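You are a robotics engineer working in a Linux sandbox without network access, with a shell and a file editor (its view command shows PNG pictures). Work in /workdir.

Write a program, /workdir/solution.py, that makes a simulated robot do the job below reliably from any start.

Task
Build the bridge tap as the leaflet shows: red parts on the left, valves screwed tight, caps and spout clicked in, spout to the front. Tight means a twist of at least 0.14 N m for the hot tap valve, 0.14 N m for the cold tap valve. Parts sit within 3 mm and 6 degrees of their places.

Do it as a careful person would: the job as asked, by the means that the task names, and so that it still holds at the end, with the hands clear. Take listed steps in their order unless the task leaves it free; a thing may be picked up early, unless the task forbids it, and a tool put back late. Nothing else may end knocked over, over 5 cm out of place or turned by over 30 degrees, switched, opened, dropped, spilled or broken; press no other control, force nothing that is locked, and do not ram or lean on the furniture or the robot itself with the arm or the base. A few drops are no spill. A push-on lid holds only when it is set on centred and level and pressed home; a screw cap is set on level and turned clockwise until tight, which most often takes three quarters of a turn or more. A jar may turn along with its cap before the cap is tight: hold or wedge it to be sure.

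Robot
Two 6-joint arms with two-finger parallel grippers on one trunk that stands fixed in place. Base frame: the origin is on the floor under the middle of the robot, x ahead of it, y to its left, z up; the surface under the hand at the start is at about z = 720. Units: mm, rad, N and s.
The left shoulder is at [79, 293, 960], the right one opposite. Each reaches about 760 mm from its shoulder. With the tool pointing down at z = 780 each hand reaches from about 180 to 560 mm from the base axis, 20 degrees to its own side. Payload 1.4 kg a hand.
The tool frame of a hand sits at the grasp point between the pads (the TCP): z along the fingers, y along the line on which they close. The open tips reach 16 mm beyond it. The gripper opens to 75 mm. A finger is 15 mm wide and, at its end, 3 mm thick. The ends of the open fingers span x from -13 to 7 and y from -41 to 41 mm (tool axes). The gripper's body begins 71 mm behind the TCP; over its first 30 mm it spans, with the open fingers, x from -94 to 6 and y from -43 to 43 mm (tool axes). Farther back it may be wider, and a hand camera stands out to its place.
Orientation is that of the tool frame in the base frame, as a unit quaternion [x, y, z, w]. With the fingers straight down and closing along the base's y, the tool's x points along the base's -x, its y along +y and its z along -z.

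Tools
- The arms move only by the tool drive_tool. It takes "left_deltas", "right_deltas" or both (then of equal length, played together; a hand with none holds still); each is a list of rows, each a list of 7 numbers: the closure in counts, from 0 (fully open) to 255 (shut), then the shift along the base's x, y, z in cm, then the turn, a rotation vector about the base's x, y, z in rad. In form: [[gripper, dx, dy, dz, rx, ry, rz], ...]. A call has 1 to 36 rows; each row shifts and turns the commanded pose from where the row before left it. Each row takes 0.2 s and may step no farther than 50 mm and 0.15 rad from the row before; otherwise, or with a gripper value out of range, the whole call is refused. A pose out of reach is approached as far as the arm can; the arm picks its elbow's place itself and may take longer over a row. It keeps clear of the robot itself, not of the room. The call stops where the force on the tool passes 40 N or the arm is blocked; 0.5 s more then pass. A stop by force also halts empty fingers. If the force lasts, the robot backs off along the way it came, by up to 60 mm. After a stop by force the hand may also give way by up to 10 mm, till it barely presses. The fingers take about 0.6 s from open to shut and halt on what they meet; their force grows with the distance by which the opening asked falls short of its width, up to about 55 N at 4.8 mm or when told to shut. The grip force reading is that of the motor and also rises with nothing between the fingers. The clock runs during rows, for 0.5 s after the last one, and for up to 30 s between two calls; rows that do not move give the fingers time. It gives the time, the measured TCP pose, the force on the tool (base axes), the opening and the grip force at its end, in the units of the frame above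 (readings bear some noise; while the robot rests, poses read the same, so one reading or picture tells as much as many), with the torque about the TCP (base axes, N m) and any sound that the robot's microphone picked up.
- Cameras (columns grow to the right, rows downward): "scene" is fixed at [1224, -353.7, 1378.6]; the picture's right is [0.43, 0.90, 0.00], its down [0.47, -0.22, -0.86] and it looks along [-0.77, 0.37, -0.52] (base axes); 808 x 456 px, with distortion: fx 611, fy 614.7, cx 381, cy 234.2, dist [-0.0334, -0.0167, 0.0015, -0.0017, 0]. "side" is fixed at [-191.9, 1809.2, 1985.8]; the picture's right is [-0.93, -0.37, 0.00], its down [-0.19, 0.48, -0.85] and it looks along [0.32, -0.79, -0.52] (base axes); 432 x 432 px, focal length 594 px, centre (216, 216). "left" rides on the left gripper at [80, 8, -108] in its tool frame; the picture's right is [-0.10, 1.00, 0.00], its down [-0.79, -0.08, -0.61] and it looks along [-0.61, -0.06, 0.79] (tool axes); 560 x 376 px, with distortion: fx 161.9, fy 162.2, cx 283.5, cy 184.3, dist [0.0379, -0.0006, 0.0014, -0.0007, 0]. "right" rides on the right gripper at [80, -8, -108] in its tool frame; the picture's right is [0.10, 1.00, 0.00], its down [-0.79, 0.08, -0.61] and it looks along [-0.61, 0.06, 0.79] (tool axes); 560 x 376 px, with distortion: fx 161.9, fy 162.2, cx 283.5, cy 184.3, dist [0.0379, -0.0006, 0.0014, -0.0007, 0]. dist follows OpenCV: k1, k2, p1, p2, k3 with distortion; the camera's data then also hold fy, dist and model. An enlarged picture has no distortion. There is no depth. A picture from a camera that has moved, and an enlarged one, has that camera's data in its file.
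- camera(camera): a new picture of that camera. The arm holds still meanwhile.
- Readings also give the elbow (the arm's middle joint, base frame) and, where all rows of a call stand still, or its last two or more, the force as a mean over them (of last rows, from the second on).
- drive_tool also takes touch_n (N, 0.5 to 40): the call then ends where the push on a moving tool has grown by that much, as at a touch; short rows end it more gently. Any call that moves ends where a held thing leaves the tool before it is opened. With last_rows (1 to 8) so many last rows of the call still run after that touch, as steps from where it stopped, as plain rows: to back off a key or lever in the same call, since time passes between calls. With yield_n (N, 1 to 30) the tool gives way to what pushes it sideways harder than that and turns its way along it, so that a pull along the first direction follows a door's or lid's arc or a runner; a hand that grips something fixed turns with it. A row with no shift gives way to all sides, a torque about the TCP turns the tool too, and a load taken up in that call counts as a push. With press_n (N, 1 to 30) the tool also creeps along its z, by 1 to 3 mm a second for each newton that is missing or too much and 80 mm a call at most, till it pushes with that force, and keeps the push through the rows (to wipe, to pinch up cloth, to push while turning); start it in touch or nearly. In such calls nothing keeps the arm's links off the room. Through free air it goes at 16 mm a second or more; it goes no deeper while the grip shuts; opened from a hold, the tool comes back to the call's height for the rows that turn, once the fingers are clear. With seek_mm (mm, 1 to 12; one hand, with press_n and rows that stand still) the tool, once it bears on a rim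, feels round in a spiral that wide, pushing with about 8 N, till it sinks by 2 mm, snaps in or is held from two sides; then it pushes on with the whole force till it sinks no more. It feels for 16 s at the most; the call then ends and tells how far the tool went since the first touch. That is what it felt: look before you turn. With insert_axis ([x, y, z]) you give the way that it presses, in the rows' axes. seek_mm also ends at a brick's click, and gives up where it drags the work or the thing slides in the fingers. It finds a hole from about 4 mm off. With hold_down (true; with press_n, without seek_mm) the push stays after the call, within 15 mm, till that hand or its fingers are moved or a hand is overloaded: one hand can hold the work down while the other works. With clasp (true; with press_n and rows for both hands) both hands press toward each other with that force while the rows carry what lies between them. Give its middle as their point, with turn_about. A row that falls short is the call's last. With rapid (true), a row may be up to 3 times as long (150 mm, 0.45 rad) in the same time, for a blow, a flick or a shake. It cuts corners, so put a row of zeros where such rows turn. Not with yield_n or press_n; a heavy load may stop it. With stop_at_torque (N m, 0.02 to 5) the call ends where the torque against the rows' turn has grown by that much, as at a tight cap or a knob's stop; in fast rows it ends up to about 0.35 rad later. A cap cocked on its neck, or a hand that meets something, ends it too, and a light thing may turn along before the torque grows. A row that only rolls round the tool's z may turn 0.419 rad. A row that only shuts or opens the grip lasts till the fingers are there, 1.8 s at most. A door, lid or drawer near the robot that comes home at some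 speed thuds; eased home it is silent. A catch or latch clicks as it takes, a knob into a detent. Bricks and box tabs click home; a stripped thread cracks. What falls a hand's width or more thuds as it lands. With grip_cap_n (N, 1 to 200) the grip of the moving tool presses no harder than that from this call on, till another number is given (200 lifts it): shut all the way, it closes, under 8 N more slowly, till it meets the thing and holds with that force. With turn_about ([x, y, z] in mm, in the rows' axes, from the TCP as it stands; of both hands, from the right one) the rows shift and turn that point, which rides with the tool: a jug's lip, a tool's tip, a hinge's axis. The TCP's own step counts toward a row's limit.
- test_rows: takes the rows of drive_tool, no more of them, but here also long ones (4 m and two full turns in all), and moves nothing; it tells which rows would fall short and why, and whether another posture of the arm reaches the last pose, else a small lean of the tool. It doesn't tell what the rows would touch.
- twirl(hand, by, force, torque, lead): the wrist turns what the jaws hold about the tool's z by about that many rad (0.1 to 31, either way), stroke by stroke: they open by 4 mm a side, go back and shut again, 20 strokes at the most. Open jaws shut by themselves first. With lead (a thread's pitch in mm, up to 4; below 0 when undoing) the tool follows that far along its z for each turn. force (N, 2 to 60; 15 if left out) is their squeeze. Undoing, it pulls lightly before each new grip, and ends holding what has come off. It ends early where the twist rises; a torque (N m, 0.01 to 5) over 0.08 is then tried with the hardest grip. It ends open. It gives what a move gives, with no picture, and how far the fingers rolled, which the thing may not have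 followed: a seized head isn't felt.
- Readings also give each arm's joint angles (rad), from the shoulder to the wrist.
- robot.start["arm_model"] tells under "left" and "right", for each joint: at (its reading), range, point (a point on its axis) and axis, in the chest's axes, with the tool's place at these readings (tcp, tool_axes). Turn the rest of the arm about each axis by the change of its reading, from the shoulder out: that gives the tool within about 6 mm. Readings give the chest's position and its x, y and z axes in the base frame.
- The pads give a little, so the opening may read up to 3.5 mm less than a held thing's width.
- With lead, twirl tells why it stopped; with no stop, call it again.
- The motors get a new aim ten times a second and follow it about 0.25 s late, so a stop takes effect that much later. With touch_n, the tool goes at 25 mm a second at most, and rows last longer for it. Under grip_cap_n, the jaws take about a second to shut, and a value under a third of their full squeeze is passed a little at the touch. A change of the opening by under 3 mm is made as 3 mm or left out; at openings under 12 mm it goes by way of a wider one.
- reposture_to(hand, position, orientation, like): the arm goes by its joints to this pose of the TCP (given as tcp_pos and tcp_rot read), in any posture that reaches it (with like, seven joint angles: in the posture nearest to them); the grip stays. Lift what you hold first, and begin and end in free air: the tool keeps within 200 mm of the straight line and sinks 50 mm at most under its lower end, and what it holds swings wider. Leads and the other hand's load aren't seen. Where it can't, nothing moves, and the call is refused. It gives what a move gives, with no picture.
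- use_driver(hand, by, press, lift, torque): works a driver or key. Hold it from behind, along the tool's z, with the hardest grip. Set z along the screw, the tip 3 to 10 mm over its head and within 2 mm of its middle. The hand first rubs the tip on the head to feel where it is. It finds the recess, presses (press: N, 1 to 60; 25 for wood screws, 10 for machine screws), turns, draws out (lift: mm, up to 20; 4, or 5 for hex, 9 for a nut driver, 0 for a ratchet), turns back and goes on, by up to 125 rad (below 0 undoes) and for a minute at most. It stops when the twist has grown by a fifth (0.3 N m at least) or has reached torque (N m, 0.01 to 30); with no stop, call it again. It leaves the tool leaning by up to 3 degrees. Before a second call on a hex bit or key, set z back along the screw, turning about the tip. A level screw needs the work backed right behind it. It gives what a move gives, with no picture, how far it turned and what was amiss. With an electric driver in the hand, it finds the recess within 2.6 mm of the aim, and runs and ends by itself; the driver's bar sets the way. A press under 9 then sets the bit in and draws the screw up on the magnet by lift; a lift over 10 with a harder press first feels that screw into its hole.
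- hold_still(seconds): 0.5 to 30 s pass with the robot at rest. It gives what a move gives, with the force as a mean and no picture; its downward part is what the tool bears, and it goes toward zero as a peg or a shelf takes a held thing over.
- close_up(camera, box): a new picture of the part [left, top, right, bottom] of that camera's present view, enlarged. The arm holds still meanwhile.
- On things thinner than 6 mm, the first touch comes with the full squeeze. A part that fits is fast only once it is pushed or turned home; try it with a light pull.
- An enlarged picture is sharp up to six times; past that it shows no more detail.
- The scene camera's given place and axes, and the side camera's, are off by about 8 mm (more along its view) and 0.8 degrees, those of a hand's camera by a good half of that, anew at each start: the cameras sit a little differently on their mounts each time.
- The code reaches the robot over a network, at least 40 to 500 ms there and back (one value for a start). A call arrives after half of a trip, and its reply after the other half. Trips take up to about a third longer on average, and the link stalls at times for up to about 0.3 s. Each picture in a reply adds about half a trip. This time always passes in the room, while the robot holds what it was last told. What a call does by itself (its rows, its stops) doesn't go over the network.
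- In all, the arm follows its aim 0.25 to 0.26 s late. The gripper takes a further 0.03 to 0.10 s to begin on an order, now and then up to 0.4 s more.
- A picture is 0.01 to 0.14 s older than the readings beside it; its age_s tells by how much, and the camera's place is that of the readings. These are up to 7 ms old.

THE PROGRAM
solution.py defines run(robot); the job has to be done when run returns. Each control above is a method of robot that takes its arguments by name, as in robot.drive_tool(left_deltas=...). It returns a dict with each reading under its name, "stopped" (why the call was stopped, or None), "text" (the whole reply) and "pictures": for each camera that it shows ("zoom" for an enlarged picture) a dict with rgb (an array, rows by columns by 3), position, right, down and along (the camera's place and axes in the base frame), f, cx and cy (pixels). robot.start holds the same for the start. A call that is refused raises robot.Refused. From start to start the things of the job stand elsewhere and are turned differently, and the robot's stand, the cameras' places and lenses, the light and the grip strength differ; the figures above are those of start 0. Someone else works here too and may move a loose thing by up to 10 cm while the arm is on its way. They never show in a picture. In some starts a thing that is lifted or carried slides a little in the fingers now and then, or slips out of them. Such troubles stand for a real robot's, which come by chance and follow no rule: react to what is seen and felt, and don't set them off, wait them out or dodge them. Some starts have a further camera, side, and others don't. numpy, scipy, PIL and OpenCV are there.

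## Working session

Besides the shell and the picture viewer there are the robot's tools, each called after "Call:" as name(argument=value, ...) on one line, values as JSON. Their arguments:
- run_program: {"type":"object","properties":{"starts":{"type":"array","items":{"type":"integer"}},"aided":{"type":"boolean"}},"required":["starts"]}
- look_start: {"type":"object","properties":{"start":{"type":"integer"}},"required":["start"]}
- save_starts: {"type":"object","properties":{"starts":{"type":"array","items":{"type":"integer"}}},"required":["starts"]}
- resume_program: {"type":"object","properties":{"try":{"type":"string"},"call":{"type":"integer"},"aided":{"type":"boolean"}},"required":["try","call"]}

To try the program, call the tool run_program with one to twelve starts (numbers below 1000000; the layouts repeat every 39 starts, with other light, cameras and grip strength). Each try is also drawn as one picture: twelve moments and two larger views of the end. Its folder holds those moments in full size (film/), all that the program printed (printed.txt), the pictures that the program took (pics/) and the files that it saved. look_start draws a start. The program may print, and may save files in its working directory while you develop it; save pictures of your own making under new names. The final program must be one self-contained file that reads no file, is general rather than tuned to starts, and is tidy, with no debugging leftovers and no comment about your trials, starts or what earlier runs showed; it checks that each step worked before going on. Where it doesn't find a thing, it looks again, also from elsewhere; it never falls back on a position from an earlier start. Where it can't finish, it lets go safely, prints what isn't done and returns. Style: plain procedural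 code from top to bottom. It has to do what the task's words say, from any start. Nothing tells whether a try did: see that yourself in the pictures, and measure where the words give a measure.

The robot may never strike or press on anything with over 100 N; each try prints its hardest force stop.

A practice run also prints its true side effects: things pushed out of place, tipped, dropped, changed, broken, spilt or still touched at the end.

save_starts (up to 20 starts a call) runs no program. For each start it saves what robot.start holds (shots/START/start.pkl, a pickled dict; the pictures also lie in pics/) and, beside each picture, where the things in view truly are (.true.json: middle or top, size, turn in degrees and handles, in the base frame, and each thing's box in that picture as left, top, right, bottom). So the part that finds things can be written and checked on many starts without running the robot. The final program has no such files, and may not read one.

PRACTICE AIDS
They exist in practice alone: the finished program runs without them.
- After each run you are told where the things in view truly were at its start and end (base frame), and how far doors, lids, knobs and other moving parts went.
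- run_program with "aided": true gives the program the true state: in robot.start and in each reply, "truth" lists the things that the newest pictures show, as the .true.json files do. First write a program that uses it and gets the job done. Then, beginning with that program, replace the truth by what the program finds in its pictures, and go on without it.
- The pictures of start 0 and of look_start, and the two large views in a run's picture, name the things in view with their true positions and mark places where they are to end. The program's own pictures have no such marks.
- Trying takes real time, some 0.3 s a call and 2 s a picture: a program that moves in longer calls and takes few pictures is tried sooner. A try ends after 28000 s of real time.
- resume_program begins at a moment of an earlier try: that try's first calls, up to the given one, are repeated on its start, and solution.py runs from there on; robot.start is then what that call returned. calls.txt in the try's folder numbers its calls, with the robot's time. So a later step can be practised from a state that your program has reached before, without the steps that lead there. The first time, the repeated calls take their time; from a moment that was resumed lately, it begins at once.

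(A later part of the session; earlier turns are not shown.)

```bash
cd /workdir/dev; cat p_stage.py
```

```text
from p_find import *

# ---------------------------------------------------------------- planning a part's way to its seat

STANDS = dict(body=[0 * Y, np.pi / 2 * Y, -np.pi / 2 * Y], spout=[np.pi / 2 * X, -np.pi / 2 * X])


def rate_seat(part, solids):
    """Rates the holds for putting a part in. The hand must be over its axis, and the camera must see its lower end."""
    kind = part['kind']
    ends = np.array([apply(inv(hold), kind['tip'] - 16 * Z) for hold in kind['holds']])
    sees = [pixels(arm, arm['lens'], ends)[:, 1] > 4 for arm in ARMS.values()]
    centred = np.linalg.norm(apply(kind['holds'], PAD)[:, :2], axis=1) < 1
    scores, poses = rate_holds(part, seat_of(part), kind['clear'] + 18, solids, np.array(sees) & centred)
    return 1.5 * scores, poses


def find_stands(part):
    """Free places where a part could be set down, in each of its turns, with the holds rated by reach alone."""
    kind, D = part['kind'], WORLD['deck']
    plan = plan_grid([400, D[1, 3]], [300, 520], 5)
    others = FRAME + deck_block() + things(part) + WORLD['blocked']
    free = np.min([distance(others, plan + h * Z, 70) for h in (-8, 6, 25, 90)], axis=0)
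    maps = np.dstack([free, over_board(plan).min(-1)]).astype(np.float32)
    spots = np.array([(x, y) for y in np.arange(-330, 331, 20) + D[1, 3] for x in np.arange(265, D[0, 3] - 60, 15)])
    stands = []
    for lie in STANDS.get(part['sort'], [0 * Z]):
        clear = None
        for yaw in np.arange({1: 24, 4: 6}.get(kind['order'], 1)) * np.pi / 12:
            R = rot(Z * yaw) @ rot(lie)
            points = (kind['skin'][::1 + len(kind['skin']) // 150] - kind['middle']) @ R.T
            low = ((kind['skin'] - kind['middle']) @ R[2]).min()
            room_left, inside = cv2.split(sample(maps, ((spots[:, None] + points[:, :2] - plan[0, 0, :2]) / 5)[..., ::-1]))
            feet = inside[:, points[:, 2] < low + 6]
            floor = np.where(feet.min(1) > 6, BOARD, np.where(inside.max(1) < -12, TABLE, np.nan))
            worth = np.where(np.isfinite(floor), room_left.min(1) - np.abs(spots[:, 0] - 400) / 12, -99)
            for band in np.array_split(np.arange(len(spots)), 7 if kind['order'] == 1 else 14):
                k = band[worth[band].argmax()]
                if np.isfinite(floor[k]) and room_left[k].min() > 16:
                    T = pose(np.r_[spots[k], D[2, 3] + floor[k] - low] - R @ kind['middle'], R)
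                    if clear is None:
                        ground = [box(-900, 900, -900, 900, 0, D[2, 3] + floor[k])] + moved(kind['solids'], T)
                        clear = np.minimum(*room(T @ kind['holds'], opening(kind['widths']) + 3, ground)) > 0
                    scores = rate_holds(part, T, RISE, [], clear)[0] - max(0, 40 - room_left[k].min()) / 10
                    stands.append(dict(T=T, scores=scores, poses=None))
    return stands


def plan_ahead(part, start, home, stands, solids, direct=True):
    """The best hand and hold to go on with, given the scores of coming by each. Gives its score, the hand's and the
    hold's number, and the stand on which to set the part down next (None: straight to the seat)."""
    toll = 6 + 3 * part['moves'] + 20 * (part['sort'] == 'valve')
    while stands:
        scores, value = np.array([stand['scores'] for stand in stands]), home
        for _ in range(3):
            staged = scores + (scores + value).max((1, 2))[:, None, None] - toll
            value = np.maximum(home, staged.max(0))
        total = start + (value if direct else staged.max(0))
        h, k = np.unravel_index(total.argmax(), total.shape)
        if direct and home[h, k] >= value[h, k] or not np.isfinite(total[h, k]):
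            return total[h, k], h, k, None
        stand = stands[staged[:, h, k].argmax()]
        if stand['poses'] is not None:
            return total[h, k], h, k, stand
        exact, stand['poses'] = rate_holds(part, stand['T'], RISE, solids, np.isfinite(stand['scores']))
        stand['scores'] = np.minimum(exact, stand['scores'])
    h, k = np.unravel_index((start + home).argmax(), home.shape)
    return (start + home)[h, k], h, k, None


def rate_meeting(part, giver, hold, width):
    """For a part that one hand holds so, rates each hold by which the other could take it over in the air.
    Gives the scores, and the poses of both tools."""
    kind, taker, side = part['kind'], partner(giver), np.sign(giver['hub'][1])
    holds = (kind['turns'][None] @ kind['holds'][:, None]).reshape(-1, 4, 4)
    gaps = np.repeat(opening(kind['widths']) + 3, len(kind['turns']))
    hand = moved(make_gripper(width) + make_gripper(opening(width)), hold)
    spare = np.min([np.minimum(*room(holds @ pose(-back * Z), gaps, hand)) for back in (0, 15, RISE)], axis=0)
    usable = np.flatnonzero((spare > 3) & (np.minimum(*room(holds, gaps, kind['solids'])) > 0))
    meetings = np.array([tool_pose([x, side * y, WORLD['deck'][2, 3] + z], -side * azimuth, pitch) @ spin(roll)
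                         for x, y, z, azimuth, pitch, roll in itertools.product(
                             (380, 450), (-50, 50), (210, 280), (.3, .7, 1.1, 1.5), (.5, .9, 1.3, 1.7), np.arange(-2, 3) * .75)])
    ease = np.minimum(*(comfort(joints(giver, meetings @ pose(-back * Z))) for back in (0, RISE)))
    meetings, ease = meetings[ease > -8], ease[ease > -8]
    scores = np.full((len(holds), len(meetings)), -np.inf)
    takes = (meetings @ inv(hold))[None] @ holds[usable, None]
    scores[usable] = np.minimum(*(comfort(joints(taker, takes @ pose(-back * Z))) for back in (0, RISE))) + ease
    scores[usable] += np.minimum(spare[usable, None], 10) / 2 - 5 - 3 * (holds[usable, None, :3, 2] @ hold[:3, 2] + 1)
    scores = scores.reshape(len(kind['holds']), -1)
    turn, meeting = np.unravel_index(scores.argmax(1), (len(kind['turns']), len(meetings)))
    return scores.max(1), meetings[meeting], meetings[meeting] @ inv(hold) @ kind['turns'][turn] @ kind['holds']


def choose_twin(part, home):
    """Where two loose parts are alike, takes the one that is easier to bring to this part's seat."""
    twins = [p for p in loose_parts() if p['sort'] == part['sort'] and p['T'] is not None]
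    if part['sort'] in ('flange', 'shroud', 'handle') and len(twins) == 2:
        best = max(twins, key=lambda p: max((rate_holds(p, p['T'], RISE, surroundings(p))[0] + home).max(), -50)
                   + part['side'] * p['T'][1, 3] / 150)
        for key in ('T', 'evidence'):
            best[key], part[key] = part[key], best[key]


def plan_stage(part, now, grips, home, stands, solids):
    """The best next stage, given the scores and poses of the grips on the part where it is."""
    kind, arms = part['kind'], list(ARMS.values())
    score, h, k, stand = plan_ahead(part, now, home, stands, solids)
    plan = dict(score=score, arm=arms[h], grip=grips[h, k], width=kind['widths'][k], meeting=None, last=(h, k), stand=stand)
    if score < -25 and kind['order'] != 1:
        for h, k in zip(*np.unravel_index(np.argsort(-now, axis=None)[:8], now.shape)):
            if np.isfinite(now[h, k]):
                start = np.full(now.shape, -np.inf)
                start[1 - h], gives, takes = rate_meeting(part, arms[h], inv(part['T']) @ grips[h, k], kind['widths'][k])
                score, _, then, stand = plan_ahead(part, start + now[h, k] - 6, home, stands, solids)
                if score > plan['score']:
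                    plan = dict(score=score, arm=arms[h], grip=grips[h, k], width=kind['widths'][k], last=(1 - h, then),
                                meeting=(gives[then], takes[then], kind['widths'][then]), stand=stand)
    return plan


def plan_move(part):
    """How to take a part one stage on, if it can be: the hand that picks it and how, a meeting of the hands if the
    other is to take it over, and the stand on which to set it down if it cannot go straight to its seat. Where there
    is too little room round the part, it asks for less and less."""
    choose_twin(part, rate_seat(part, surroundings(part))[0])
    solids, fixed = surroundings(part), surroundings(*[p for p in loose_parts() if p['sort'] in LIES], part)
    home, goals = rate_seat(part, solids)
    stands = []
    for others, give in ((solids, 0), (solids, 2), (solids[1:], 2), (solids[1:], 4), (fixed[1:], 0)):
        now, grips = rate_holds(part, part['T'], RISE, others, give=give)
        if np.isfinite(now).any():
            if not stands and (now + home).max() < -8 - 3 * part['moves']:
                stands = find_stands(part)
            plan = plan_stage(part, now, grips, home, stands, solids)
            log('PLAN', part['name'], plan['score'], plan['arm']['hand'], 'meeting' * bool(plan['meeting']), plan['stand'] and plan['stand']['T'][:3, 3], len(stands), [int(k) for k in plan['last']], now[plan['last']], home[plan['last']], len(solids) - len(others), give)  # dev
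            if np.isfinite(plan['score']):
                return dict(plan, goal=(plan['stand']['poses'] if plan['stand'] else goals)[plan['last']])


def hand_over(giver, hold, give, take, width):
    """Passes the held part to the other hand in the air. Tells whether that one has it. hold, give, take: the
    giver's planned pose on the part, and the planned poses of both tools."""
    taker, part = partner(giver), giver['part']
    for attempt in range(3 * travel(giver, give)):
        if check_hold(giver):
            part['T'] = carried(giver)
            goal = part['T'] @ hold @ inv(give) @ take
            if grasp(taker, part, goal, width, -goal[:3, 2]):
                let_go(giver, -tool(giver)[:3, 2])
                park(giver)
                return check_hold(taker)
    park(taker)
    return False


def set_aside(arm):
    """Sets what the hand holds down on the best free place that it reaches."""
    while holding(arm):
        part = arm['part']
        stands, turns = [stand['T'] for stand in find_stands(part)] or [part['T']], part['kind']['turns']
        goals = np.array([T @ turn @ inv(arm['held']) for T in stands for turn in turns])
        scores = np.minimum(*(comfort(joints(arm, shifted(goals, h * Z))) for h in (0, RISE)))
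        tips, rest = room(goals, np.full(len(goals), opening(arm['width'])), surroundings(part))
        rest = np.minimum(rest, wrist_room(arm, goals, surroundings(part)))
        k = (np.maximum(scores, -99) + 3 * np.minimum(np.minimum(tips + 4, rest), 5)).argmax()
        put_down(arm, part, stands[k // len(turns)], goals[k])
```

```bash
cd /workdir/dev; cat p_hold.py
```

```text
from p_plan import *

# ---------------------------------------------------------------- picking up and letting go

def is_level(T):
    return abs(T[2, 2]) > .9988


def levelled(T, middle):
    return turned(T, swing(T[:3, 2], Z * T[2, 2]), apply(T, middle))


def tints(view):
    """Maps of how yellow, red, blue and green a picture is."""
    if 'tints' not in view:
        r, g, b = cv2.split(np.log(cv2.GaussianBlur(view['rgb'], (0, 0), 1) + 12))
        view['tints'] = cv2.merge([(g - b) - .6 * (r - g), (r - g) - .6 * (g - b), b - r, g - r])
    return view['tints']


def colours(view, kind, T, screens):
    """For each point of a part that shows: how yellow it is, and whether it is red (1) or blue (-1)."""
    world, eye = apply(T, kind['paint']), view['T'][:3, 3]
    nearer = world + (eye - world) / np.linalg.norm(eye - world, axis=1)[:, None] * 1.5
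    shown = in_view(view, world, 2) & ~hidden(moved(kind['solids'], T) + screens, nearer, eye)
    tint = sample(tints(view), project(view, world[None])[0])[0, shown]
    return tint[:, 0], 1. * (tint[:, 1] > .55) - (tint[:, 2] > .4)


def wrong_colour(view, part, T, screens):
    """Whether what is taken for a valve or a cap has the colour of the other one."""
    paint = colours(view, part['kind'], T, screens)[1]
    log('paint', part['name'], paint.sum(), len(paint))  # dev
    return part['sort'] in ('valve', 'cap') and -part['side'] * paint.sum() > .04 * len(paint) + 2


def sight_part(arm, part, radius):
    """Looks at a loose part from where the hand is, and corrects its pose. Tells whether it is there."""
    kind, T = part['kind'], part['T']
    view = look(arm, apply(T, kind['skin']), radius + 2)
    tilt = .008 if is_level(T) and kind['order'] != 1 else .08
    twists = [T[:3, 2] * a * (3 if kind['order'] == 6 else 1) for a in (-.12, .12)] if kind['order'] > 1 else []
    screens = view['hand'] + hand_solids(partner(arm)) + things(part)
    T, share = seek(kind['solids'], T, [view], [5, 5, 4, tilt, tilt, .1], kind['middle'], screens, radius, twists)
    show(view, [(kind['solids'], T)], '%s %.2f %s' % (part['name'], share, apply(T, kind['middle']) - apply(part['T'], kind['middle'])))  # dev
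    moved_by = np.linalg.norm(apply(T, kind['middle']) - apply(part['T'], kind['middle']))
    found = share > (.27 if moved_by < 7 else .36) and not wrong_colour(view, part, T, screens)
    if found:
        part['T'] = T
    return found


def holding(arm):
    """Tells whether the part is still between the fingers. If not, its place is no longer known."""
    if arm['part'] and abs(arm['gap'] - arm['width'] + 1) > 5:
        log('LOST', arm['part']['name'], arm['gap'])  # dev
        arm['part']['T'] = arm['part'] = arm['load'] = None
    return arm['part'] is not None


def grasp(arm, part, goal, width, way):
    """Comes to a part from the side of way, with the tool at about this pose, and grips it. Tells whether it has it."""
    hold = inv(part['T']) @ goal
    leeway = WIDE if min(room(goal[None], opening(np.array([width + 2])), surroundings(part))) > 0 else NARROW
    arm['grip'], arm['width'] = counts(opening(width, leeway)), width
    if not travel(arm, shifted(goal, RISE * way)):
        part['failures'].append(goal)
        part['evidence'] = 0
        return False
    for radius in (28, 8):
        before = part['T']
        if not sight_part(arm, part, radius):
            part['T'] = None
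            return False
        if not part['kind']['order'] in (1, 4):
            part['T'] = nearest_like(part['kind'], part['T'], before)
        goal = part['T'] @ hold
        if radius > 8:
            glide(arm, shifted(goal, 24 * way))
            steer(arm, shifted(goal, 24 * way), (leeway / 7, 4, .03, .045), tries=4)
    glide(arm, shifted(goal, way), 6, learn=False)
    steer(arm, goal, (1.4, 1.4, .03, .045), tries=5)
    held = inv(tool(arm)) @ part['T']
    if np.linalg.norm(apply(tool(arm), PAD) - apply(goal, PAD)) < 5:
        set_gap(arm, 0)
    log('gripped', part['name'], arm['gap'], width)  # dev
    if abs(arm['gap'] - width + 1) > 4:
        part['failures'].append(goal)
        set_gap(arm, opening(width, leeway))
        glide(arm, shifted(tool(arm), RISE * way), 8, learn=False)
        return False
    arm['part'], arm['held'] = part, shifted(held, -Y * apply(held, apply(hold, PAD))[1])
    arm['load'] = part['kind']['weight'], apply(held, part['kind']['centre'])
    return True


def pick(arm, part, goal, width):
    if grasp(arm, part, goal, width, way_off(goal)):
        glide(arm, shifted(tool(arm), RISE * Z), 8, learn=False)
    return holding(arm)


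def carried(arm):
    return tool(arm) @ arm['held']


def sight_held(arm, view, screens, free=True):
    """Corrects the pose of the part in the hand; if it hangs free, it may have slid far."""
    kind, held = arm['part']['kind'], arm['held']
    back = inv(view['tool'])
    own, screens = dict(view, T=back @ view['T']), moved(view['hand'] + screens, back)
    pivot = apply(inv(held), PAD)
    starts = [turned(held, Y * a, PAD) for a in ((0, -.06, .06) if free and kind['order'] == 1 else (0,))]
    held, share, _ = max((fit(kind['solids'], T, [own], [1.5, .5, 1.5, .015, .03, .015], pivot, screens, 12, held)
                          for T in starts), key=lambda f: f[1])
    if free and share < .5:
        other, better = seek(kind['solids'], held, [own], [3, 1, 3, .03, .15, .03], pivot, screens, 12,
                             [Y * a for a in (-.45, -.3, -.15, .15, .3, .45)])
        if better > share + .06 + np.linalg.norm((other - held)[:3, 3]) / 500:
            held, share = other, better
    arm['held'] = held
    arm['share'] = share  # dev


def check_hold(arm):
    """Looks at how the part sits in the fingers. Tells whether the hand still has it."""
    if holding(arm):
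        view = look(arm, apply(carried(arm), arm['part']['kind']['skin']))
        sight_held(arm, view, things())
        show(view, [(arm['part']['kind']['solids'], carried(arm))], 'hold %.2f %s' % (arm['share'], arm['held'][:3, 3].round(1)))  # dev
    return holding(arm)


def let_go(arm, way):
    """Opens the fingers and draws the hand back."""
    leeway = WIDE if min(room(tool(arm)[None], opening(np.array([arm['width']])), things())) > 0 else NARROW
    arm['part']['T'] = carried(arm)
    arm['part'] = arm['load'] = None
    send(arm, [at_rest(arm, arm['q'])])
    set_gap(arm, opening(arm['width'], leeway))
    glide(arm, shifted(tool(arm), RISE * way), 8, learn=False)


def foot(arm):
    """The point, in the tool's frame, that bears on the work: the held part's lower end, or else the finger tips'."""
    if arm['part']:
        return apply(arm['held'], arm['part']['kind']['tip'])
    return np.array([-6 * np.sign(tool(arm)[2, 0]), 0, 16])


def sink(arm, depth):
    """Lets the shoulder alone take the hand down, so that friction keeps the other joints where they are."""
    shoulder = np.eye(6)[1] * depth / -rates(arm, foot(arm))[2, 1]
    send(arm, [command(arm, arm['q'] + shoulder * t, np.array([0, 1, 0, .3, 0, 0])) for t in (.3, .6, 1, 1)])


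def put_down(arm, part, stand, goal):
    """Sets the held part down at the pose stand, unless something is in the way there. goal is about where the tool
    ends."""
    if travel(arm, shifted(goal, RISE * Z)) and check_hold(arm):
        goal = nearest_like(part['kind'], stand, carried(arm)) @ inv(arm['held'])
        glide(arm, shifted(goal, 10 * Z), 8)
        steer(arm, shifted(goal, 8 * Z), (5, 4, .03, .08), tries=3)
        sink(arm, min((tool(arm) - goal)[2, 3], 14) + 8)
        log('put down, over by', (tool(arm) - goal)[2, 3])  # dev
    if holding(arm) and (tool(arm) - goal)[2, 3] > 9 and len(WORLD['blocked']) < 6:
        WORLD['blocked'] += moved([lathe([(0, -20, 0), (35, -20, 0), (35, 10, 0), (0, 10, 0)], seen=False)],
                                  pose(apply(stand, part['kind']['middle'])))
        glide(arm, shifted(tool(arm), RISE * Z), 8, learn=False)
    elif holding(arm):
        let_go(arm, way_off(tool(arm)))
        if not sight_part(arm, part, 20):
            part['T'] = None


# ---------------------------------------------------------------- putting in place

SQUARE = ('handle', 'spout')  # the parts that can turn on their seats, but must stand square
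CLICKING = ('cap', 'spout')
THREAD = 5.5  # how high over its seat a valve rests on its thread


def seat_of(part):
    return (part['base']['T'] if part['base'] else WORLD['deck']) @ part['seat']


def nearest_like(kind, seat, T):
    """Of the poses that come to the same as the seat, the one nearest to T."""
    own = inv(seat) @ T
    angle = heading((rot(swing(own[:3, 2], Z)) @ own[:3, :3])[:, 0])
    return seat @ spin(angle - wrap(angle, 2 * np.pi / kind['order']) if kind['order'] in (1, 4) else angle)


def work_under(part):
    """The seated parts that show where a part's seat is, and their solids in the seat's frame."""
    under = [p for p in WORLD['parts'] if p['seated'] and p is not part and (p is part['base'] or p['base'] is part['base'])]
    solids = [s for p in under for s in placed(p)] + ([] if part['base'] else moved(DECK, WORLD['deck']))
    return under, moved(solids, inv(seat_of(part)))


def find_work(view, part, seat, screens, doubt):
    """The pose of a part's seat in a picture, sought near the given one and, failing that, farther off."""
    under, work = work_under(part)
    screens = screens + things(part, *under)[len(DECK) - 1:]
    T, share = seek(work, seat, [view], [doubt] * 3 + [.004] * 3, np.zeros(3), screens, 2 * doubt)
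    if share < .42:
        other, better = seek(work, seat, [view], [5, 5, 5, .004, .004, .02], np.zeros(3), screens, 30)
        if better > share + .08:
            T, share = other, better
    view['share'] = share  # dev
    return T


def height_seen(arm, seat, T, play):
    """How high a part at pose T stands over its seat. A picture tells distance badly, so the part is moved along the
    line of sight toward the seat's axis: the more, the less play (mm) it has round that axis."""
    off, sight = (T - seat)[:3, 3], unit(T[:3, 3] - apply(tool(arm), arm['lens'][:3, 3]))
    return off[2] - sight[2] * (off[:2] @ sight[:2]) / (sight[:2] @ sight[:2] + (play / 2.5) ** 2)


def sight_seat(arm, part, seat, doubt, free=True):
    """One picture of the held part and the work under it. Corrects the part's pose in the hand; gives the seat's."""
    kind = part['kind']
    near = kind['skin'][kind['skin'][:, 2] < 72]
    view = look(arm, np.r_[apply(carried(arm), near), apply(shifted(seat, -12 * Z), near)], 6)
    sight_held(arm, view, moved(work_under(part)[1], seat), free)
    T = find_work(view, part, seat, view['hand'] + moved(kind['solids'], carried(arm)), doubt)
    show(view, [(work_under(part)[1], T), (kind['solids'], carried(arm))], 'seat %.2f %s held %.2f %s at %s' % (view['share'], (T - seat)[:3, 3].round(1), arm['share'], arm['held'][:3, 3].round(1), (inv(T) @ carried(arm))[:3, 3].round(1)))  # dev
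    return T


def sight_seated(arm, part, up_to=72, drops=(0,)):
    """Looks at a part that was left on its seat, up to a height on it; it may have sunk by any of the drops. Gives its
    height over the seat, the seat's pose and the share of its outline found."""
    kind, seat = part['kind'], seat_of(part)
    near = kind['skin'][kind['skin'][:, 2] < up_to]
    view = look(arm, np.r_[apply(part['T'], near), apply(shifted(seat, -20 * Z), near)], 8)
    S = find_work(view, part, seat, view['hand'] + placed(part), 3)
    prior = shifted(part['T'], (S - seat)[:3, 3])
    screens = view['hand'] + moved(work_under(part)[1], S)
    play, turns = (.15, [0, -20, 20]) if kind['order'] == 6 else (.6, [0, -8, 8, -16, 16] if part['sort'] in SQUARE else [0])
    starts = [prior @ pose(-drop * Z) @ spin(a) for a in np.radians(turns) for drop in drops]
    T, share, _ = max((fit(kind['solids'], T, [view], [play, play, 2, .004, .004, .2], None, screens, 10) for T in starts),
                      key=lambda f: f[1])
    show(view, [(work_under(part)[1], S), (kind['solids'], T)], 'seated %.2f %.2f off %s h %.1f yaw %.1f' % (view['share'], share, (S - seat)[:3, 3].round(1), height_seen(arm, S, T, .5), np.degrees(heading((inv(S) @ T)[:3, 0]))))  # dev
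    height = height_seen(arm, S, T, .5)
    part['T'] = seat_of(part) @ pose(height * Z) @ spin(heading((inv(S) @ T)[:3, 0]))
    return height, S, share


def height_over(arm, seat):
    return (inv(seat) @ carried(arm))[2, 3]


def line_up(arm, part, seat):
    """Brings the held part just over where it enters, guided by pictures. Gives the seat as last seen, or None."""
    kind = part['kind']
    turn = .006 if part['name'] == 'body' else .03 if kind['order'] in (1, 4) else .2
    hover = 6 + .6 * kind['weight']
    for attempt in range(18):
        if not holding(arm):
            break
        seat = sight_seat(arm, part, seat, 1.5 if attempt else 4)
        now = carried(arm)
        entry = shifted(nearest_like(kind, seat, now), kind['entry'] * seat[:3, 2])
        tip = foot(arm)
        way = rates(arm, tip)[:3, 1]
        way = way / -way[2]
        off = apply(now, kind['tip']) - apply(entry, kind['tip'])
        aside, askew = np.linalg.norm(off + way * off[2]), np.abs(rotvec(entry[:3, :3] @ now[:3, :3].T))
        log('line up', attempt, 'off', (off + way * off[2])[:2], off[2], 'tilt', rotvec(entry[:3, :3] @ now[:3, :3].T) * 57.3)  # dev
        slack = 1 + .07 * attempt
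        if aside < .4 * kind['catch'] * slack and off[2] < hover + 5 and (askew < slack * np.array([.03, .03, 1.5 * turn])).all():
            return seat
        goal = shifted(entry, -hover * way) @ inv(arm['held'])
        if not np.isfinite(joints(arm, goal)).all():
            break
        if off[2] < 0 and aside > kind['catch']:
            glide(arm, shifted(tool(arm), (10 - off[2]) * Z), 6, learn=False)
        elif off[2] > hover + 7:
            steer(arm, shifted(goal, (off[2] - hover) * Z), (2, 5, .03, 2 * turn), tip, tries=2)
            glide(arm, goal, 6)
        steer(arm, goal, (kind['catch'] * .35, 3.5, .024, turn), tip, way, 3)


def press(arm, depth, force, circle=0):
    """Pushes straight down by up to depth (mm) with about this force (N), and eases off. With circle (mm) the wrist
    meanwhile goes round in a widening spiral."""
    tip = foot(arm)
    J = rates(arm, tip)
    down = np.linalg.solve(J, np.r_[-depth * Z, 0, 0, 0])
    push, side = -force * np.r_[Z, np.cross(tool(arm)[:3, :3] @ tip, Z)], np.array([0, 1, 1, 1, 0, 0.])
    ramp = np.linspace(0, 1, 3 + int(force / 8))[1:]
    aims = [command(arm, arm['q'] + down * share, side, share * push) for share in np.r_[ramp, 1, 1]]
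    for t in np.linspace(0, 1, 16) if circle else ():
        way = np.array([np.cos(4 * np.pi * t), np.sin(4 * np.pi * t)])
        wrist, shake = np.zeros(6), side.copy()
        wrist[3:5] = np.linalg.solve(J[:2, 3:5], way)
        shake[3:5] = np.clip(2 * wrist[3:5] * np.linalg.norm(J[:2, 3:5], axis=0), -1, 1)
        aims.append(command(arm, arm['q'] + down + wrist * circle * (.4 + .6 * t), shake, push))
    aims += [command(arm, arm['q'] + down, 0, share * push) for share in np.r_[ramp[-2::-1], 0, 0]]
    log('press', depth, force, circle)  # dev
    send(arm, aims)


def off_axis(arm, seat):
    return np.linalg.norm((inv(seat) @ carried(arm))[:2, 3])


def enter(arm, part, seat):
    """Lowers the lined-up part into its seat's mouth. Gives the seat as last seen, or None if it did not go in."""
    inside = part['kind']['entry'] - 3.3
    sink(arm, height_over(arm, seat) - inside + 3.7)
    for force, circle in ((3, 1), (5, 2), (0, 0)):
        if not holding(arm):
            break
        seat = sight_seat(arm, part, seat, 2.5)
        if off_axis(arm, seat) > 9:
            break
        if height_seen(arm, seat, carried(arm), 1.5) < inside:
            return seat
        if force:
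            press(arm, 3, force, circle)


def push_home(arm, part, seat):
    """Takes the entered part down its seat, with no more force than it needs. Gives the height at which it can be let
    go, or None."""
    sort = part['sort']
    rest = THREAD if sort == 'valve' else 0
    if height_over(arm, seat) > rest + 7:
        glide(arm, shifted(nearest_like(part['kind'], seat, carried(arm)), (rest + 2) * Z) @ inv(arm['held']), 3.5, False)
    sink(arm, min(height_over(arm, seat) - rest, 6) + 4)
    forces = (10, 16, 22) if sort == 'bush' else (10, 16, 22, 28, 34, 40, 46, 46) if sort in CLICKING else (3, 5, 8, 12, 18)
    for attempt, force in enumerate(forces + (0,)):
        if not holding(arm):
            break
        seat = sight_seat(arm, part, seat, 3, False)
        height = height_seen(arm, seat, carried(arm), .6) - rest
        if height < -6 and not WORLD['clicked']:
            break
        if sort in CLICKING and (WORLD['clicked'] and height < 2.5 or not force and height < .8):
            return rest
        if sort not in CLICKING and height < (2 if sort == 'valve' or attempt > 2 else 1):
            return rest
        if sort == 'bush' and not force and height < 22:
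            return height
        if force:
            press(arm, np.clip(height, 0, 8) + 1, force, 1.2 * (height > 3.5 and force < 20))


def insert(arm, part, goal):
    """Carries the held part over its seat and puts it in. goal is about where the tool ends. Gives the height at which
    it can be let go, or None if it is not in."""
    kind = part['kind']
    if not travel(arm, shifted(goal, (kind['clear'] + 18) * Z)):
        part['failures'].append(goal)
        return None
    WORLD['clicked'] = False
    for attempt in range(4):
        seat = line_up(arm, part, seat_of(part))
        mark('lined ' + part['name'])  # dev
        if seat is None:
            break
        seat = enter(arm, part, seat)
        height = None if seat is None else push_home(arm, part, seat)
        if height is not None:
            return height
        if holding(arm):
            glide(arm, shifted(tool(arm), (kind['entry'] + 10 - height_over(arm, seat_of(part))) * Z), 5, learn=False)
    if holding(arm):
        glide(arm, shifted(tool(arm), (kind['clear'] + 18 - height_over(arm, seat_of(part))) * Z), 6, learn=False)
        part['failures'].append(goal)


def tamp(arm, part, seat, force):
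    """Presses the bush, which stands in its seat, farther in with the finger tips on its rim."""
    T, tip, height = tool(arm), foot(arm), (part['T'] - seat_of(part))[2, 3]
    goal = shifted(T, seat[:3, 3] + (height + part['kind']['skin'][:, 2].max() + 6) * Z - apply(T, tip))
    arm['grip'] = counts(21)
    glide(arm, shifted(goal, 3 * Z), 6)
    steer(arm, goal, (1.3, 2, .04, .2), tip, tries=5)
    sink(arm, 9)
    press(arm, min(height, 12) + 1, force)
    glide(arm, shifted(tool(arm), 25 * Z), 6, learn=False)
```

```bash
cd /workdir/dev; cat p_main.py p_start.py p_arm.py
```

```text
from p_start import *

# ---------------------------------------------------------------- the job

def way_out(part, T):
    """The way in which a hand at pose T leaves a seated part."""
    return unit(.3 * Z - T[:3, 2]) if part['sort'] == 'spout' else Z


def leave_seated(arm, part, height):
    """Lets go of a part that is in its seat at about this height, and looks whether it is home."""
    rest = THREAD * (part['sort'] == 'valve')
    let_go(arm, way_out(part, tool(arm)))
    part['T'] = nearest_like(part['kind'], seat_of(part), part['T']) @ pose(height * Z)
    height, seat, share = sight_seated(arm, part)
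    for force in (24, 30, 36, 42, 48, 48) if part['sort'] == 'bush' else ():
        if share > .25 and height > (1.2 if force < 40 else 2):
            tamp(arm, part, seat, force)
            height, seat, share = sight_seated(arm, part, drops=np.arange(0, height + 2, 2.5))
    part['seated'] = share > .25 and abs(height - rest) < 2.6
    if part['seated'] and not rest:
        part['T'] = nearest_like(part['kind'], seat_of(part), part['T'])
    if part['seated'] and part['sort'] == 'body' and red_ends(arm, seat)[0] < -4:
        part.update(T=seat_of(part) @ spin(np.pi), seated=False)


def install(part):
    """Brings a part to its seat, by as many stages and tries as it takes. Tells whether it is there."""
    last = WORLD['deck'][1, 3]
    for attempt in range(12):
        mark(part['name'])  # dev
        if not is_sure(part) and not survey([part], last) and not survey([part], last, True) and part['T'] is None:
            break
        plan, last = plan_move(part), middle_of(part)[1]
        if plan is None:
            part['failures'] = []
            for other in loose_parts():
                other['T'] = None
            survey(loose_parts(), last)
            continue
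        arm = take_turn(plan['arm']['hand'])
        hold = inv(part['T']) @ plan['grip']
        if pick(arm, part, plan['grip'], plan['width']) and (not plan['meeting'] or hand_over(arm, hold, *plan['meeting'])):
            arm, last = partner(arm) if plan['meeting'] else arm, plan['goal'][1, 3]
            if plan['stand']:
                part['moves'] += 1
                put_down(arm, part, plan['stand']['T'], plan['goal'])
            else:
                height = insert(arm, part, plan['goal'])
                if height is not None:
                    leave_seated(arm, part, height)
        set_aside(arm)
        if part['seated']:
            break
    return part['seated']


def twist_of(part):
    return wrap(heading((inv(seat_of(part)) @ part['T'])[:3, 0]), 2 * np.pi / part['kind']['order'])


def lean_tap(body, tilt):
    """Notes that the body, with all that it bears, leans back by this angle on the rims of its feet."""
    seat = seat_of(body)
    change = turned(seat, tilt * seat[:3, 1], apply(seat, 16 * np.sign(tilt) * X)) @ inv(body['T'])
    for part in WORLD['parts']:
        if part is body or part['base']:
            part['T'] = change @ part['T']


def sight_lean(arm, body):
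    """Looks whether the tap stands upright: the spout's weight can keep it leaning on its studs."""
    lean_tap(body, 0)
    borne = [part for part in WORLD['parts'] if part is body or part['base']]
    solids = moved([s for part in borne for s in placed(part)], inv(body['T']))
    view = look(arm, np.concatenate([apply(part['T'], part['kind']['skin'][::9]) for part in borne]))
    T, share = max((seek(solids, body['T'] @ pose(R=rot(Y * tilt)), [view], [3, 3, 3, .004, .03, .004], np.zeros(3), view['hand'])
                    for tilt in (0, -.045, -.09, .07)), key=lambda f: f[1])
    tilt = rotvec((inv(body['T']) @ T)[:3, :3])[1]
    show(view, [(solids, T)], 'lean %.2f %.1f %s' % (share, np.degrees(tilt), (T - body['T'])[:3, 3].round(1)))  # dev
    lean_tap(body, tilt * (abs(tilt) > .04))
    return abs(tilt) <= .04


def set_square(part):
    """Takes hold of a seated part, turns it back square to the deck, and stands the tap upright by it."""
    T, twist, body = part['T'], twist_of(part), part['base']
    scores, poses = rate_seat(part, surroundings(part))
    h, k = np.unravel_index(scores.argmax(), scores.shape)
    if np.isfinite(scores[h, k]):
        arm, goal = take_turn(list(ARMS)[h]), turned(poses[h, k], T[:3, 2] * twist, T[:3, 3])
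        if grasp(arm, part, goal, part['kind']['widths'][k], way_out(part, goal)):
            arm['load'] = None
            glide(arm, seat_of(body) @ inv(body['T']) @ tool(arm), 2, learn=False)
            swing_round(arm, apply(carried(arm), np.zeros(3)), -twist, .02, stop_at_torque=.3)
            let_go(arm, way_out(part, tool(arm)))
            part['T'] = T @ spin(-twist)
            lean_tap(body, 0)
            return
    part['T'] = T


def square_up(parts):
    """Looks at the finished tap from a distance, and sets right what is not square to the deck."""
    spout = parts[-1]
    for attempt in range(6):
        for part in [part for part in parts[::-1] if not part['square']]:
            side = part['side'] or (-1) ** attempt
            hand, seat = 'left' if side > 0 else 'right', seat_of(part)
            goal = overlook(ARMS[hand], apply(seat, part['kind']['skin'][::5]), seat[:3, 3] + [0, 80 * side, 130])
            if goal is None:
                continue
            arm = take_turn(hand)
            arm['grip'] = 0
            if not travel(arm, goal):
                continue
            if not sight_lean(arm, part['base']):
                spout['square'] = False
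                set_square(spout)
            elif sight_seated(arm, part, 300)[2] > .25:
                part['square'] = abs(twist_of(part)) < .055 + .008 * attempt
                if not part['square'] and attempt < 5:
                    set_square(part)


def assemble():
    """Fits the parts in the leaflet's order, as far as it gets."""
    for part in WORLD['parts']:
        if not part['seated'] and not install(part):
            return
        if not part['tight']:
            mark('screw ' + part['name'])  # dev
            part['tight'] = screw(part) or screw(part)
            if not part['tight']:
                return
    mark('end')  # dev
    square_up(WORLD['parts'])


def build():
    for arm in ARMS.values():
        park(arm)
        sight_fingers(arm)
    if find_deck() and all(learn_arm(take_turn(hand)) for hand in ARMS):
        mark('calibrated')  # dev
        survey(WORLD['parts'], WORLD['deck'][1, 3] - 1)
        assemble()
    else:
        print('The deck was not found.')


def run(robot):
    set_up_arms(robot)
    set_up_cameras(robot)
    WORLD.update(deck=pose([600, 0, 720 - TABLE]), parts=list_parts(), rests=[], blocked=[])
    try:
        build()
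    except robot.Refused as refusal:
        print('The robot refused a call:', refusal)
        for arm in ARMS.values():
            regain(arm)
    for arm in ARMS.values():
        set_aside(arm)
        park(arm)
    faults = ['the %s is not %s' % (part['name'], state) for part in WORLD['parts']
              for state in [state for state in ('seated', 'tight', 'square') if not part[state]][:1]]
    print('Not done: ' + ', '.join(faults) + '.' if faults else 'The tap is built.')
from p_stage import *

# ---------------------------------------------------------------- the first looks

DECK_CORNERS = np.array([(x, y, z) for x in (-55, 55) for y in (-140, 140) for z in (-30, 20)])


def list_parts():
    """The parts in the leaflet's order, each with its seat on the deck or on the body."""
    def part(sort, base, side, height):
        return dict(name={1: 'hot ', -1: 'cold ', 0: ''}[side] + sort, sort=sort, kind=KINDS[sort], base=base, side=side,
                    seat=pose([0, 90 * side, height]), T=None, evidence=0, moves=0, failures=[],
                    seated=False, tight=sort != 'valve', square=sort not in SQUARE)

    body = part('body', None, 0, 12)
    parts = [part('flange', None, 1, 0), part('flange', None, -1, 0), body]
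    for sort, height in (('valve', 70), ('shroud', 70), ('handle', 94), ('cap', 110.8)):
        parts += [part(sort, body, 1, height), part(sort, body, -1, height)]
    return parts + [part('bush', body, 0, 52), part('spout', body, 0, 63.5)]


def find_deck():
    """Looks for the deck from one place after another."""
    for hand, y, pitch in (('left', 60, .45), ('left', 170, .55), ('right', -60, .45), ('right', -170, .55)):
        arm = take_turn(hand)
        travel(arm, tool_pose([350, y, 1000], -y / 600, pitch))
        view = look(arm, np.array([(x, y, 720 - TABLE) for x in (470, 760) for y in (-280, 300)]), 0)
        T, share = fit_deck(view, [turned(pose([x, y, 720 - TABLE]), view['T'][:3, 2] * twist, view['T'][:3, 3])
                                   for x in (530, 610, 690) for y in range(-160, 161, 80)
                                   for twist in (-.07, -.025, .025, .07)], 45)
        show(view, [(DECK, T)] if share else [], 'first %.2f' % share)  # dev
        if share > .48:
            WORLD['deck'] = pose(T[:3, 3], rot(Z * heading(T[:3, 0])))
            arm['sightings'][tuple(view['q'])] = inv(view['T']) @ T
            calibrate()
            return True
    return False


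def deck_viewpoints(arm, count):
    """Tool poses, as unlike in their joints as can be, from which the whole deck shows under the fingers."""
    D, side = WORLD['deck'], np.sign(arm['hub'][1])
    corners = apply(D, DECK_CORNERS[1::2] * [1, 1, 0])
    found = []
    for x, y, z, turn, pitch, roll in itertools.product((-230, -150, -70, 0), (-40, 60, 150, 240), (150, 220),
                                                        (-.4, 0, .4), (0, .35, .7), (-.35, .35)):
        p = apply(D, [x, side * y, z])
        T = tool_pose(p, (heading(D[:3, 3] - p + 100 * X) + heading(p - arm['hub'])) / 2 + turn, pitch) @ spin(roll)
        q, uv = joints(arm, T), pixels(arm, T @ arm['lens'], corners) / arm['size']
        if comfort(q) > -4 and (uv > .05).all() and (uv < [.95, .5]).all() and np.ptp(uv[:, 0]) > .2:
            found.append((q * [3, 2, 2, 1.5, 1, 1], T))
    if not found:
        return []
    spots = np.array([q for q, _ in found])
    chosen = [np.linalg.norm(spots - spots.mean(0), axis=1).argmin()]
    while len(chosen) < count:
        chosen.append(np.linalg.norm(spots[:, None] - spots[chosen], axis=2).min(1).argmax())
    for k in range(1, count):
        chosen[k:] = sorted(chosen[k:], key=lambda i: np.linalg.norm(spots[i] - spots[chosen[k - 1]]))
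    return [found[k][1] for k in chosen]


def learn_arm(arm):
    """Calibrates an arm and its camera on the deck. Tells whether enough pictures agree."""
    views = []
    for count in (7, 11):
        for goal in deck_viewpoints(arm, count):
            travel(arm, goal)
            radius = 25 if len(arm['sightings']) > 2 else 45
            views.append(look(arm, apply(WORLD['deck'], DECK_CORNERS), radius))
            sight_deck(arm, views[-1], radius)
            calibrate()
        for view in views:
            sight_deck(arm, view, 12)
        calibrate()
        for q, seen in list(arm['sightings'].items()):
            miss = apply(camera_pose(arm, np.array(q), arm['errors']) @ seen, DECK_CORNERS) - apply(WORLD['deck'], DECK_CORNERS)
            log('miss', np.abs(miss).max())  # dev
            if np.abs(miss).max() > 6:
                del arm['sightings'][q]
        calibrate()
        if len(arm['sightings']) > 5:
            return True
    return False
from p_fit import *

# ---------------------------------------------------------------- the arms

# Joints: yaw, shoulder, elbow, wrist pitch, wrist yaw, roll. At zero the upper arm stands up and the tool points down.
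LINKS = np.array([[20, 0, 0], [0, 0, 264], [245, 0, 60], [0, 0, -74], [0, 0, 0], [-44, 0, -166.3]])
AXES = np.array([Z, Y, Y, Y, X, Z])
LOWEST = np.array([-2.58, -1.53, -1.53, -3.10, -1.53, -2.05])
HIGHEST = np.array([2.58, 2.05, 1.48, -.035, 1.53, 2.05])
ZERO = np.array([0, 0, 1, 1, 1, 0]) * np.pi / 2
SIGNS = dict(left=np.array([-1, 1, 1, 1, 1, 1]), right=np.array([1, 1, 1, 1, -1, -1]))
FRICTION = np.array([.009, .0035, .012, .012, .0145, .0135])  # by how much a sliding joint trails its command
LEVERAGE = np.array([0, 5.5e-5, 1.3e-5, 7e-5, 0, 0])  # and how much more for each mm that the hand stands out from it
DROOP = np.array([.0008, .003, .003, .001, -.001, .0008])
STIFFNESS = np.array([80, 80, 80, 10, 10, 10]) * 1000.0
FLIP = np.diag([-1., 1, -1])

ARMS = {}
WORLD = dict(clicked=False, stopped=None)


def forward(arm, q):
    """The tool's pose for these joints, and how its point and turn change with each."""
    R, p, points, axes = np.eye(3), arm['hub'], [], []
    for angle, axis, link in zip(q, AXES, LINKS):
        points.append(p)
        axes.append(R @ axis)
        R = R @ rot(axis * angle)
        p = p + R @ link
    return pose(p, R @ FLIP), np.c_[np.cross(axes, p - np.array(points)), axes].T


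def inverse(arm, T):
    """The joints for one pose or many; not a number where the arm is too short."""
    R = T[..., :3, :3] @ FLIP
    w = T[..., :3, 3] - R @ LINKS[5] - arm['hub']
    yaw = np.arctan2(w[..., 1], w[..., 0])
    c, s = np.cos(yaw)[..., None], np.sin(yaw)[..., None]
    ahead, aside = c * R[..., 0, :] + s * R[..., 1, :], c * R[..., 1, :] - s * R[..., 0, :]
    pitch = wrap(np.arctan2(ahead[..., 2], R[..., 2, 2]) + 1) - 1
    r = np.hypot(w[..., 0], w[..., 1]) - LINKS[0, 0] - LINKS[3, 2] * np.sin(pitch)
    z = w[..., 2] - LINKS[3, 2] * np.cos(pitch)
    upper, fore = LINKS[1, 2], np.linalg.norm(LINKS[2])
    with np.errstate(invalid='ignore'):
        bend = np.arccos((r * r + z * z - upper ** 2 - fore ** 2) / (2 * upper * fore))
    shoulder = np.arctan2(r, z) - np.arctan2(fore * np.sin(bend), upper + fore * np.cos(bend))
    elbow = bend - np.arctan2(LINKS[2, 0], LINKS[2, 2])
    return np.stack([yaw, shoulder, elbow, pitch - shoulder - elbow, -np.arcsin(np.clip(aside[..., 2], -1, 1)),
                     np.arctan2(aside[..., 0], aside[..., 1])], -1)


def take_readings(reply):
    for hand, arm in ARMS.items():
        q = (np.array(reply[hand + '_joint angles'])[[0, 1, 3, 4, 5, 6]] - ZERO) * SIGNS[hand]
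        T, J = forward(arm, q)
        arm['q'] = q + np.linalg.pinv(J[:3]) @ (reply[hand + '_tcp_pos'] - T[:3, 3])
        arm['gap'] = reply[hand + '_finger_gap']
        arm['force'] = np.r_[reply[hand + '_contact_force'], reply[hand + '_torque']]
    WORLD['reply'] = reply
    return reply


def set_up_arms(robot):
    WORLD['robot'] = robot
    chest = np.array(robot.start['chest position'], float)
    for hand, y in (('left', 300), ('right', -300)):
        ARMS[hand] = dict(hand=hand, hub=chest.round() + [60, y, 0], grip=0, slack=np.zeros((2, 6)), load=None)
    take_readings(robot.start)
    for arm in ARMS.values():
        arm['aim'] = forward(arm, arm['q'])[0]


def send(arm, aims, **options):
    """Plays commanded joint sets, one a row (more rows where a step is too long). Tells whether all were played."""
    rows, last = [], arm['aim']
    for q in aims:
        T = forward(arm, np.clip(q, LOWEST + .005, HIGHEST - .005))[0]
        shift, turn = T[:3, 3] - last[:3, 3], rotvec(T[:3, :3] @ last[:3, :3].T)
        count = int(max(np.linalg.norm(shift) / 49, np.linalg.norm(turn) / .147)) + 1
        rows += [[arm['grip']] + (np.r_[shift / 10, turn] / count).tolist()] * count
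        last = T
    arm['aim'] = last
    for part in np.array_split(rows, (len(rows) + 35) // 36):
        part = [[int(row[0])] + row[1:].tolist() for row in part]
        reply = take_readings(WORLD['robot'].drive_tool(**{arm['hand'] + '_deltas': part}, **options))
        WORLD['stopped'] = reply['stopped']
        WORLD['clicked'] |= any(word in line for line in reply['text'].split('\n') if 'heard' in line
                                for word in ('snap', 'click'))
        if reply['stopped'] or 'out of reach' in reply['text']:
            regain(arm)
            return False
    return True


def regain(arm):
    """After a stop or a row that fell short, gives the arm a known command again."""
    T = forward(arm, np.clip(at_rest(arm, arm['q']), LOWEST + .005, HIGHEST - .005))[0]
    try:
        reply = take_readings(WORLD['robot'].reposture_to(
            hand=arm['hand'], position=T[:3, 3].tolist(), orientation=Rotation.from_matrix(T[:3, :3]).as_quat().tolist(),
            like=list(WORLD['reply'][arm['hand'] + '_joint angles'])))
        arm['aim'] = forward(arm, arm['q'])[0] if reply['stopped'] else T
    except WORLD['robot'].Refused:
        arm['aim'] = forward(arm, arm['q'])[0]


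def command(arm, q, side=0, push=np.zeros(6)):
    """What to command so that the joints come to q, each sliding to the given side (0: at rest) against its friction,
    while the tool bears its load and puts a force and torque (N, N mm) on the work."""
    T, J = forward(arm, q)
    load = np.zeros(6)
    if arm['load']:
        weight, centre = arm['load']
        load = weight * J.T @ np.r_[Z, np.cross(T[:3, :3] @ centre, Z)] / STIFFNESS
    levers = J.T @ np.r_[Z, np.cross(T[:3, :3] @ [-44, 0, -110], Z)]
    band = FRICTION + LEVERAGE * np.abs(levers) + .06 * np.abs(load) + (arm['slack'][0] - arm['slack'][1]) / 2
    return q - DROOP + arm['slack'].mean(0) + side * band + load + J.T @ push / STIFFNESS


def at_rest(arm, q):
    """The command that leaves the joints at q. Under a load it lets friction bear a share, to stay near the tool."""
    lead = np.linalg.norm((forward(arm, command(arm, q))[0] - forward(arm, q)[0])[:3, 3])
    return command(arm, q, np.clip((lead - 35) / 30, 0, .75) * np.array([0, 1, .4, .5, 0, 0]))


def follow(arm, path, learn=True, push=np.zeros(6), **options):
    """Takes the joints through a path, and learns their friction from where they end."""
    if not np.isfinite(path).all():
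        return False
    side, last, aims = np.zeros(6), arm['q'], []
    for q in path:
        side = np.clip(side + (q - last) / .0012, -1, 1)
        aims.append(command(arm, q, side, push))
        last = q
    before = arm['q']  # dev
    done = send(arm, aims + aims[-1:] * 2 + [at_rest(arm, last)], **options)
    trace(arm, before, last, side, aims[-1], learn, len(aims))  # dev
    if done and learn:
        miss = np.clip(last - arm['q'], -.012, .012) * .2
        arm['slack'] = np.clip(arm['slack'] + miss * np.array([side > .99, side < -.99]), -.012, .012)
    return done


def eased(count):
    t = np.arange(1, count + 1) / count
    return t * t * (3 - 2 * t)
```

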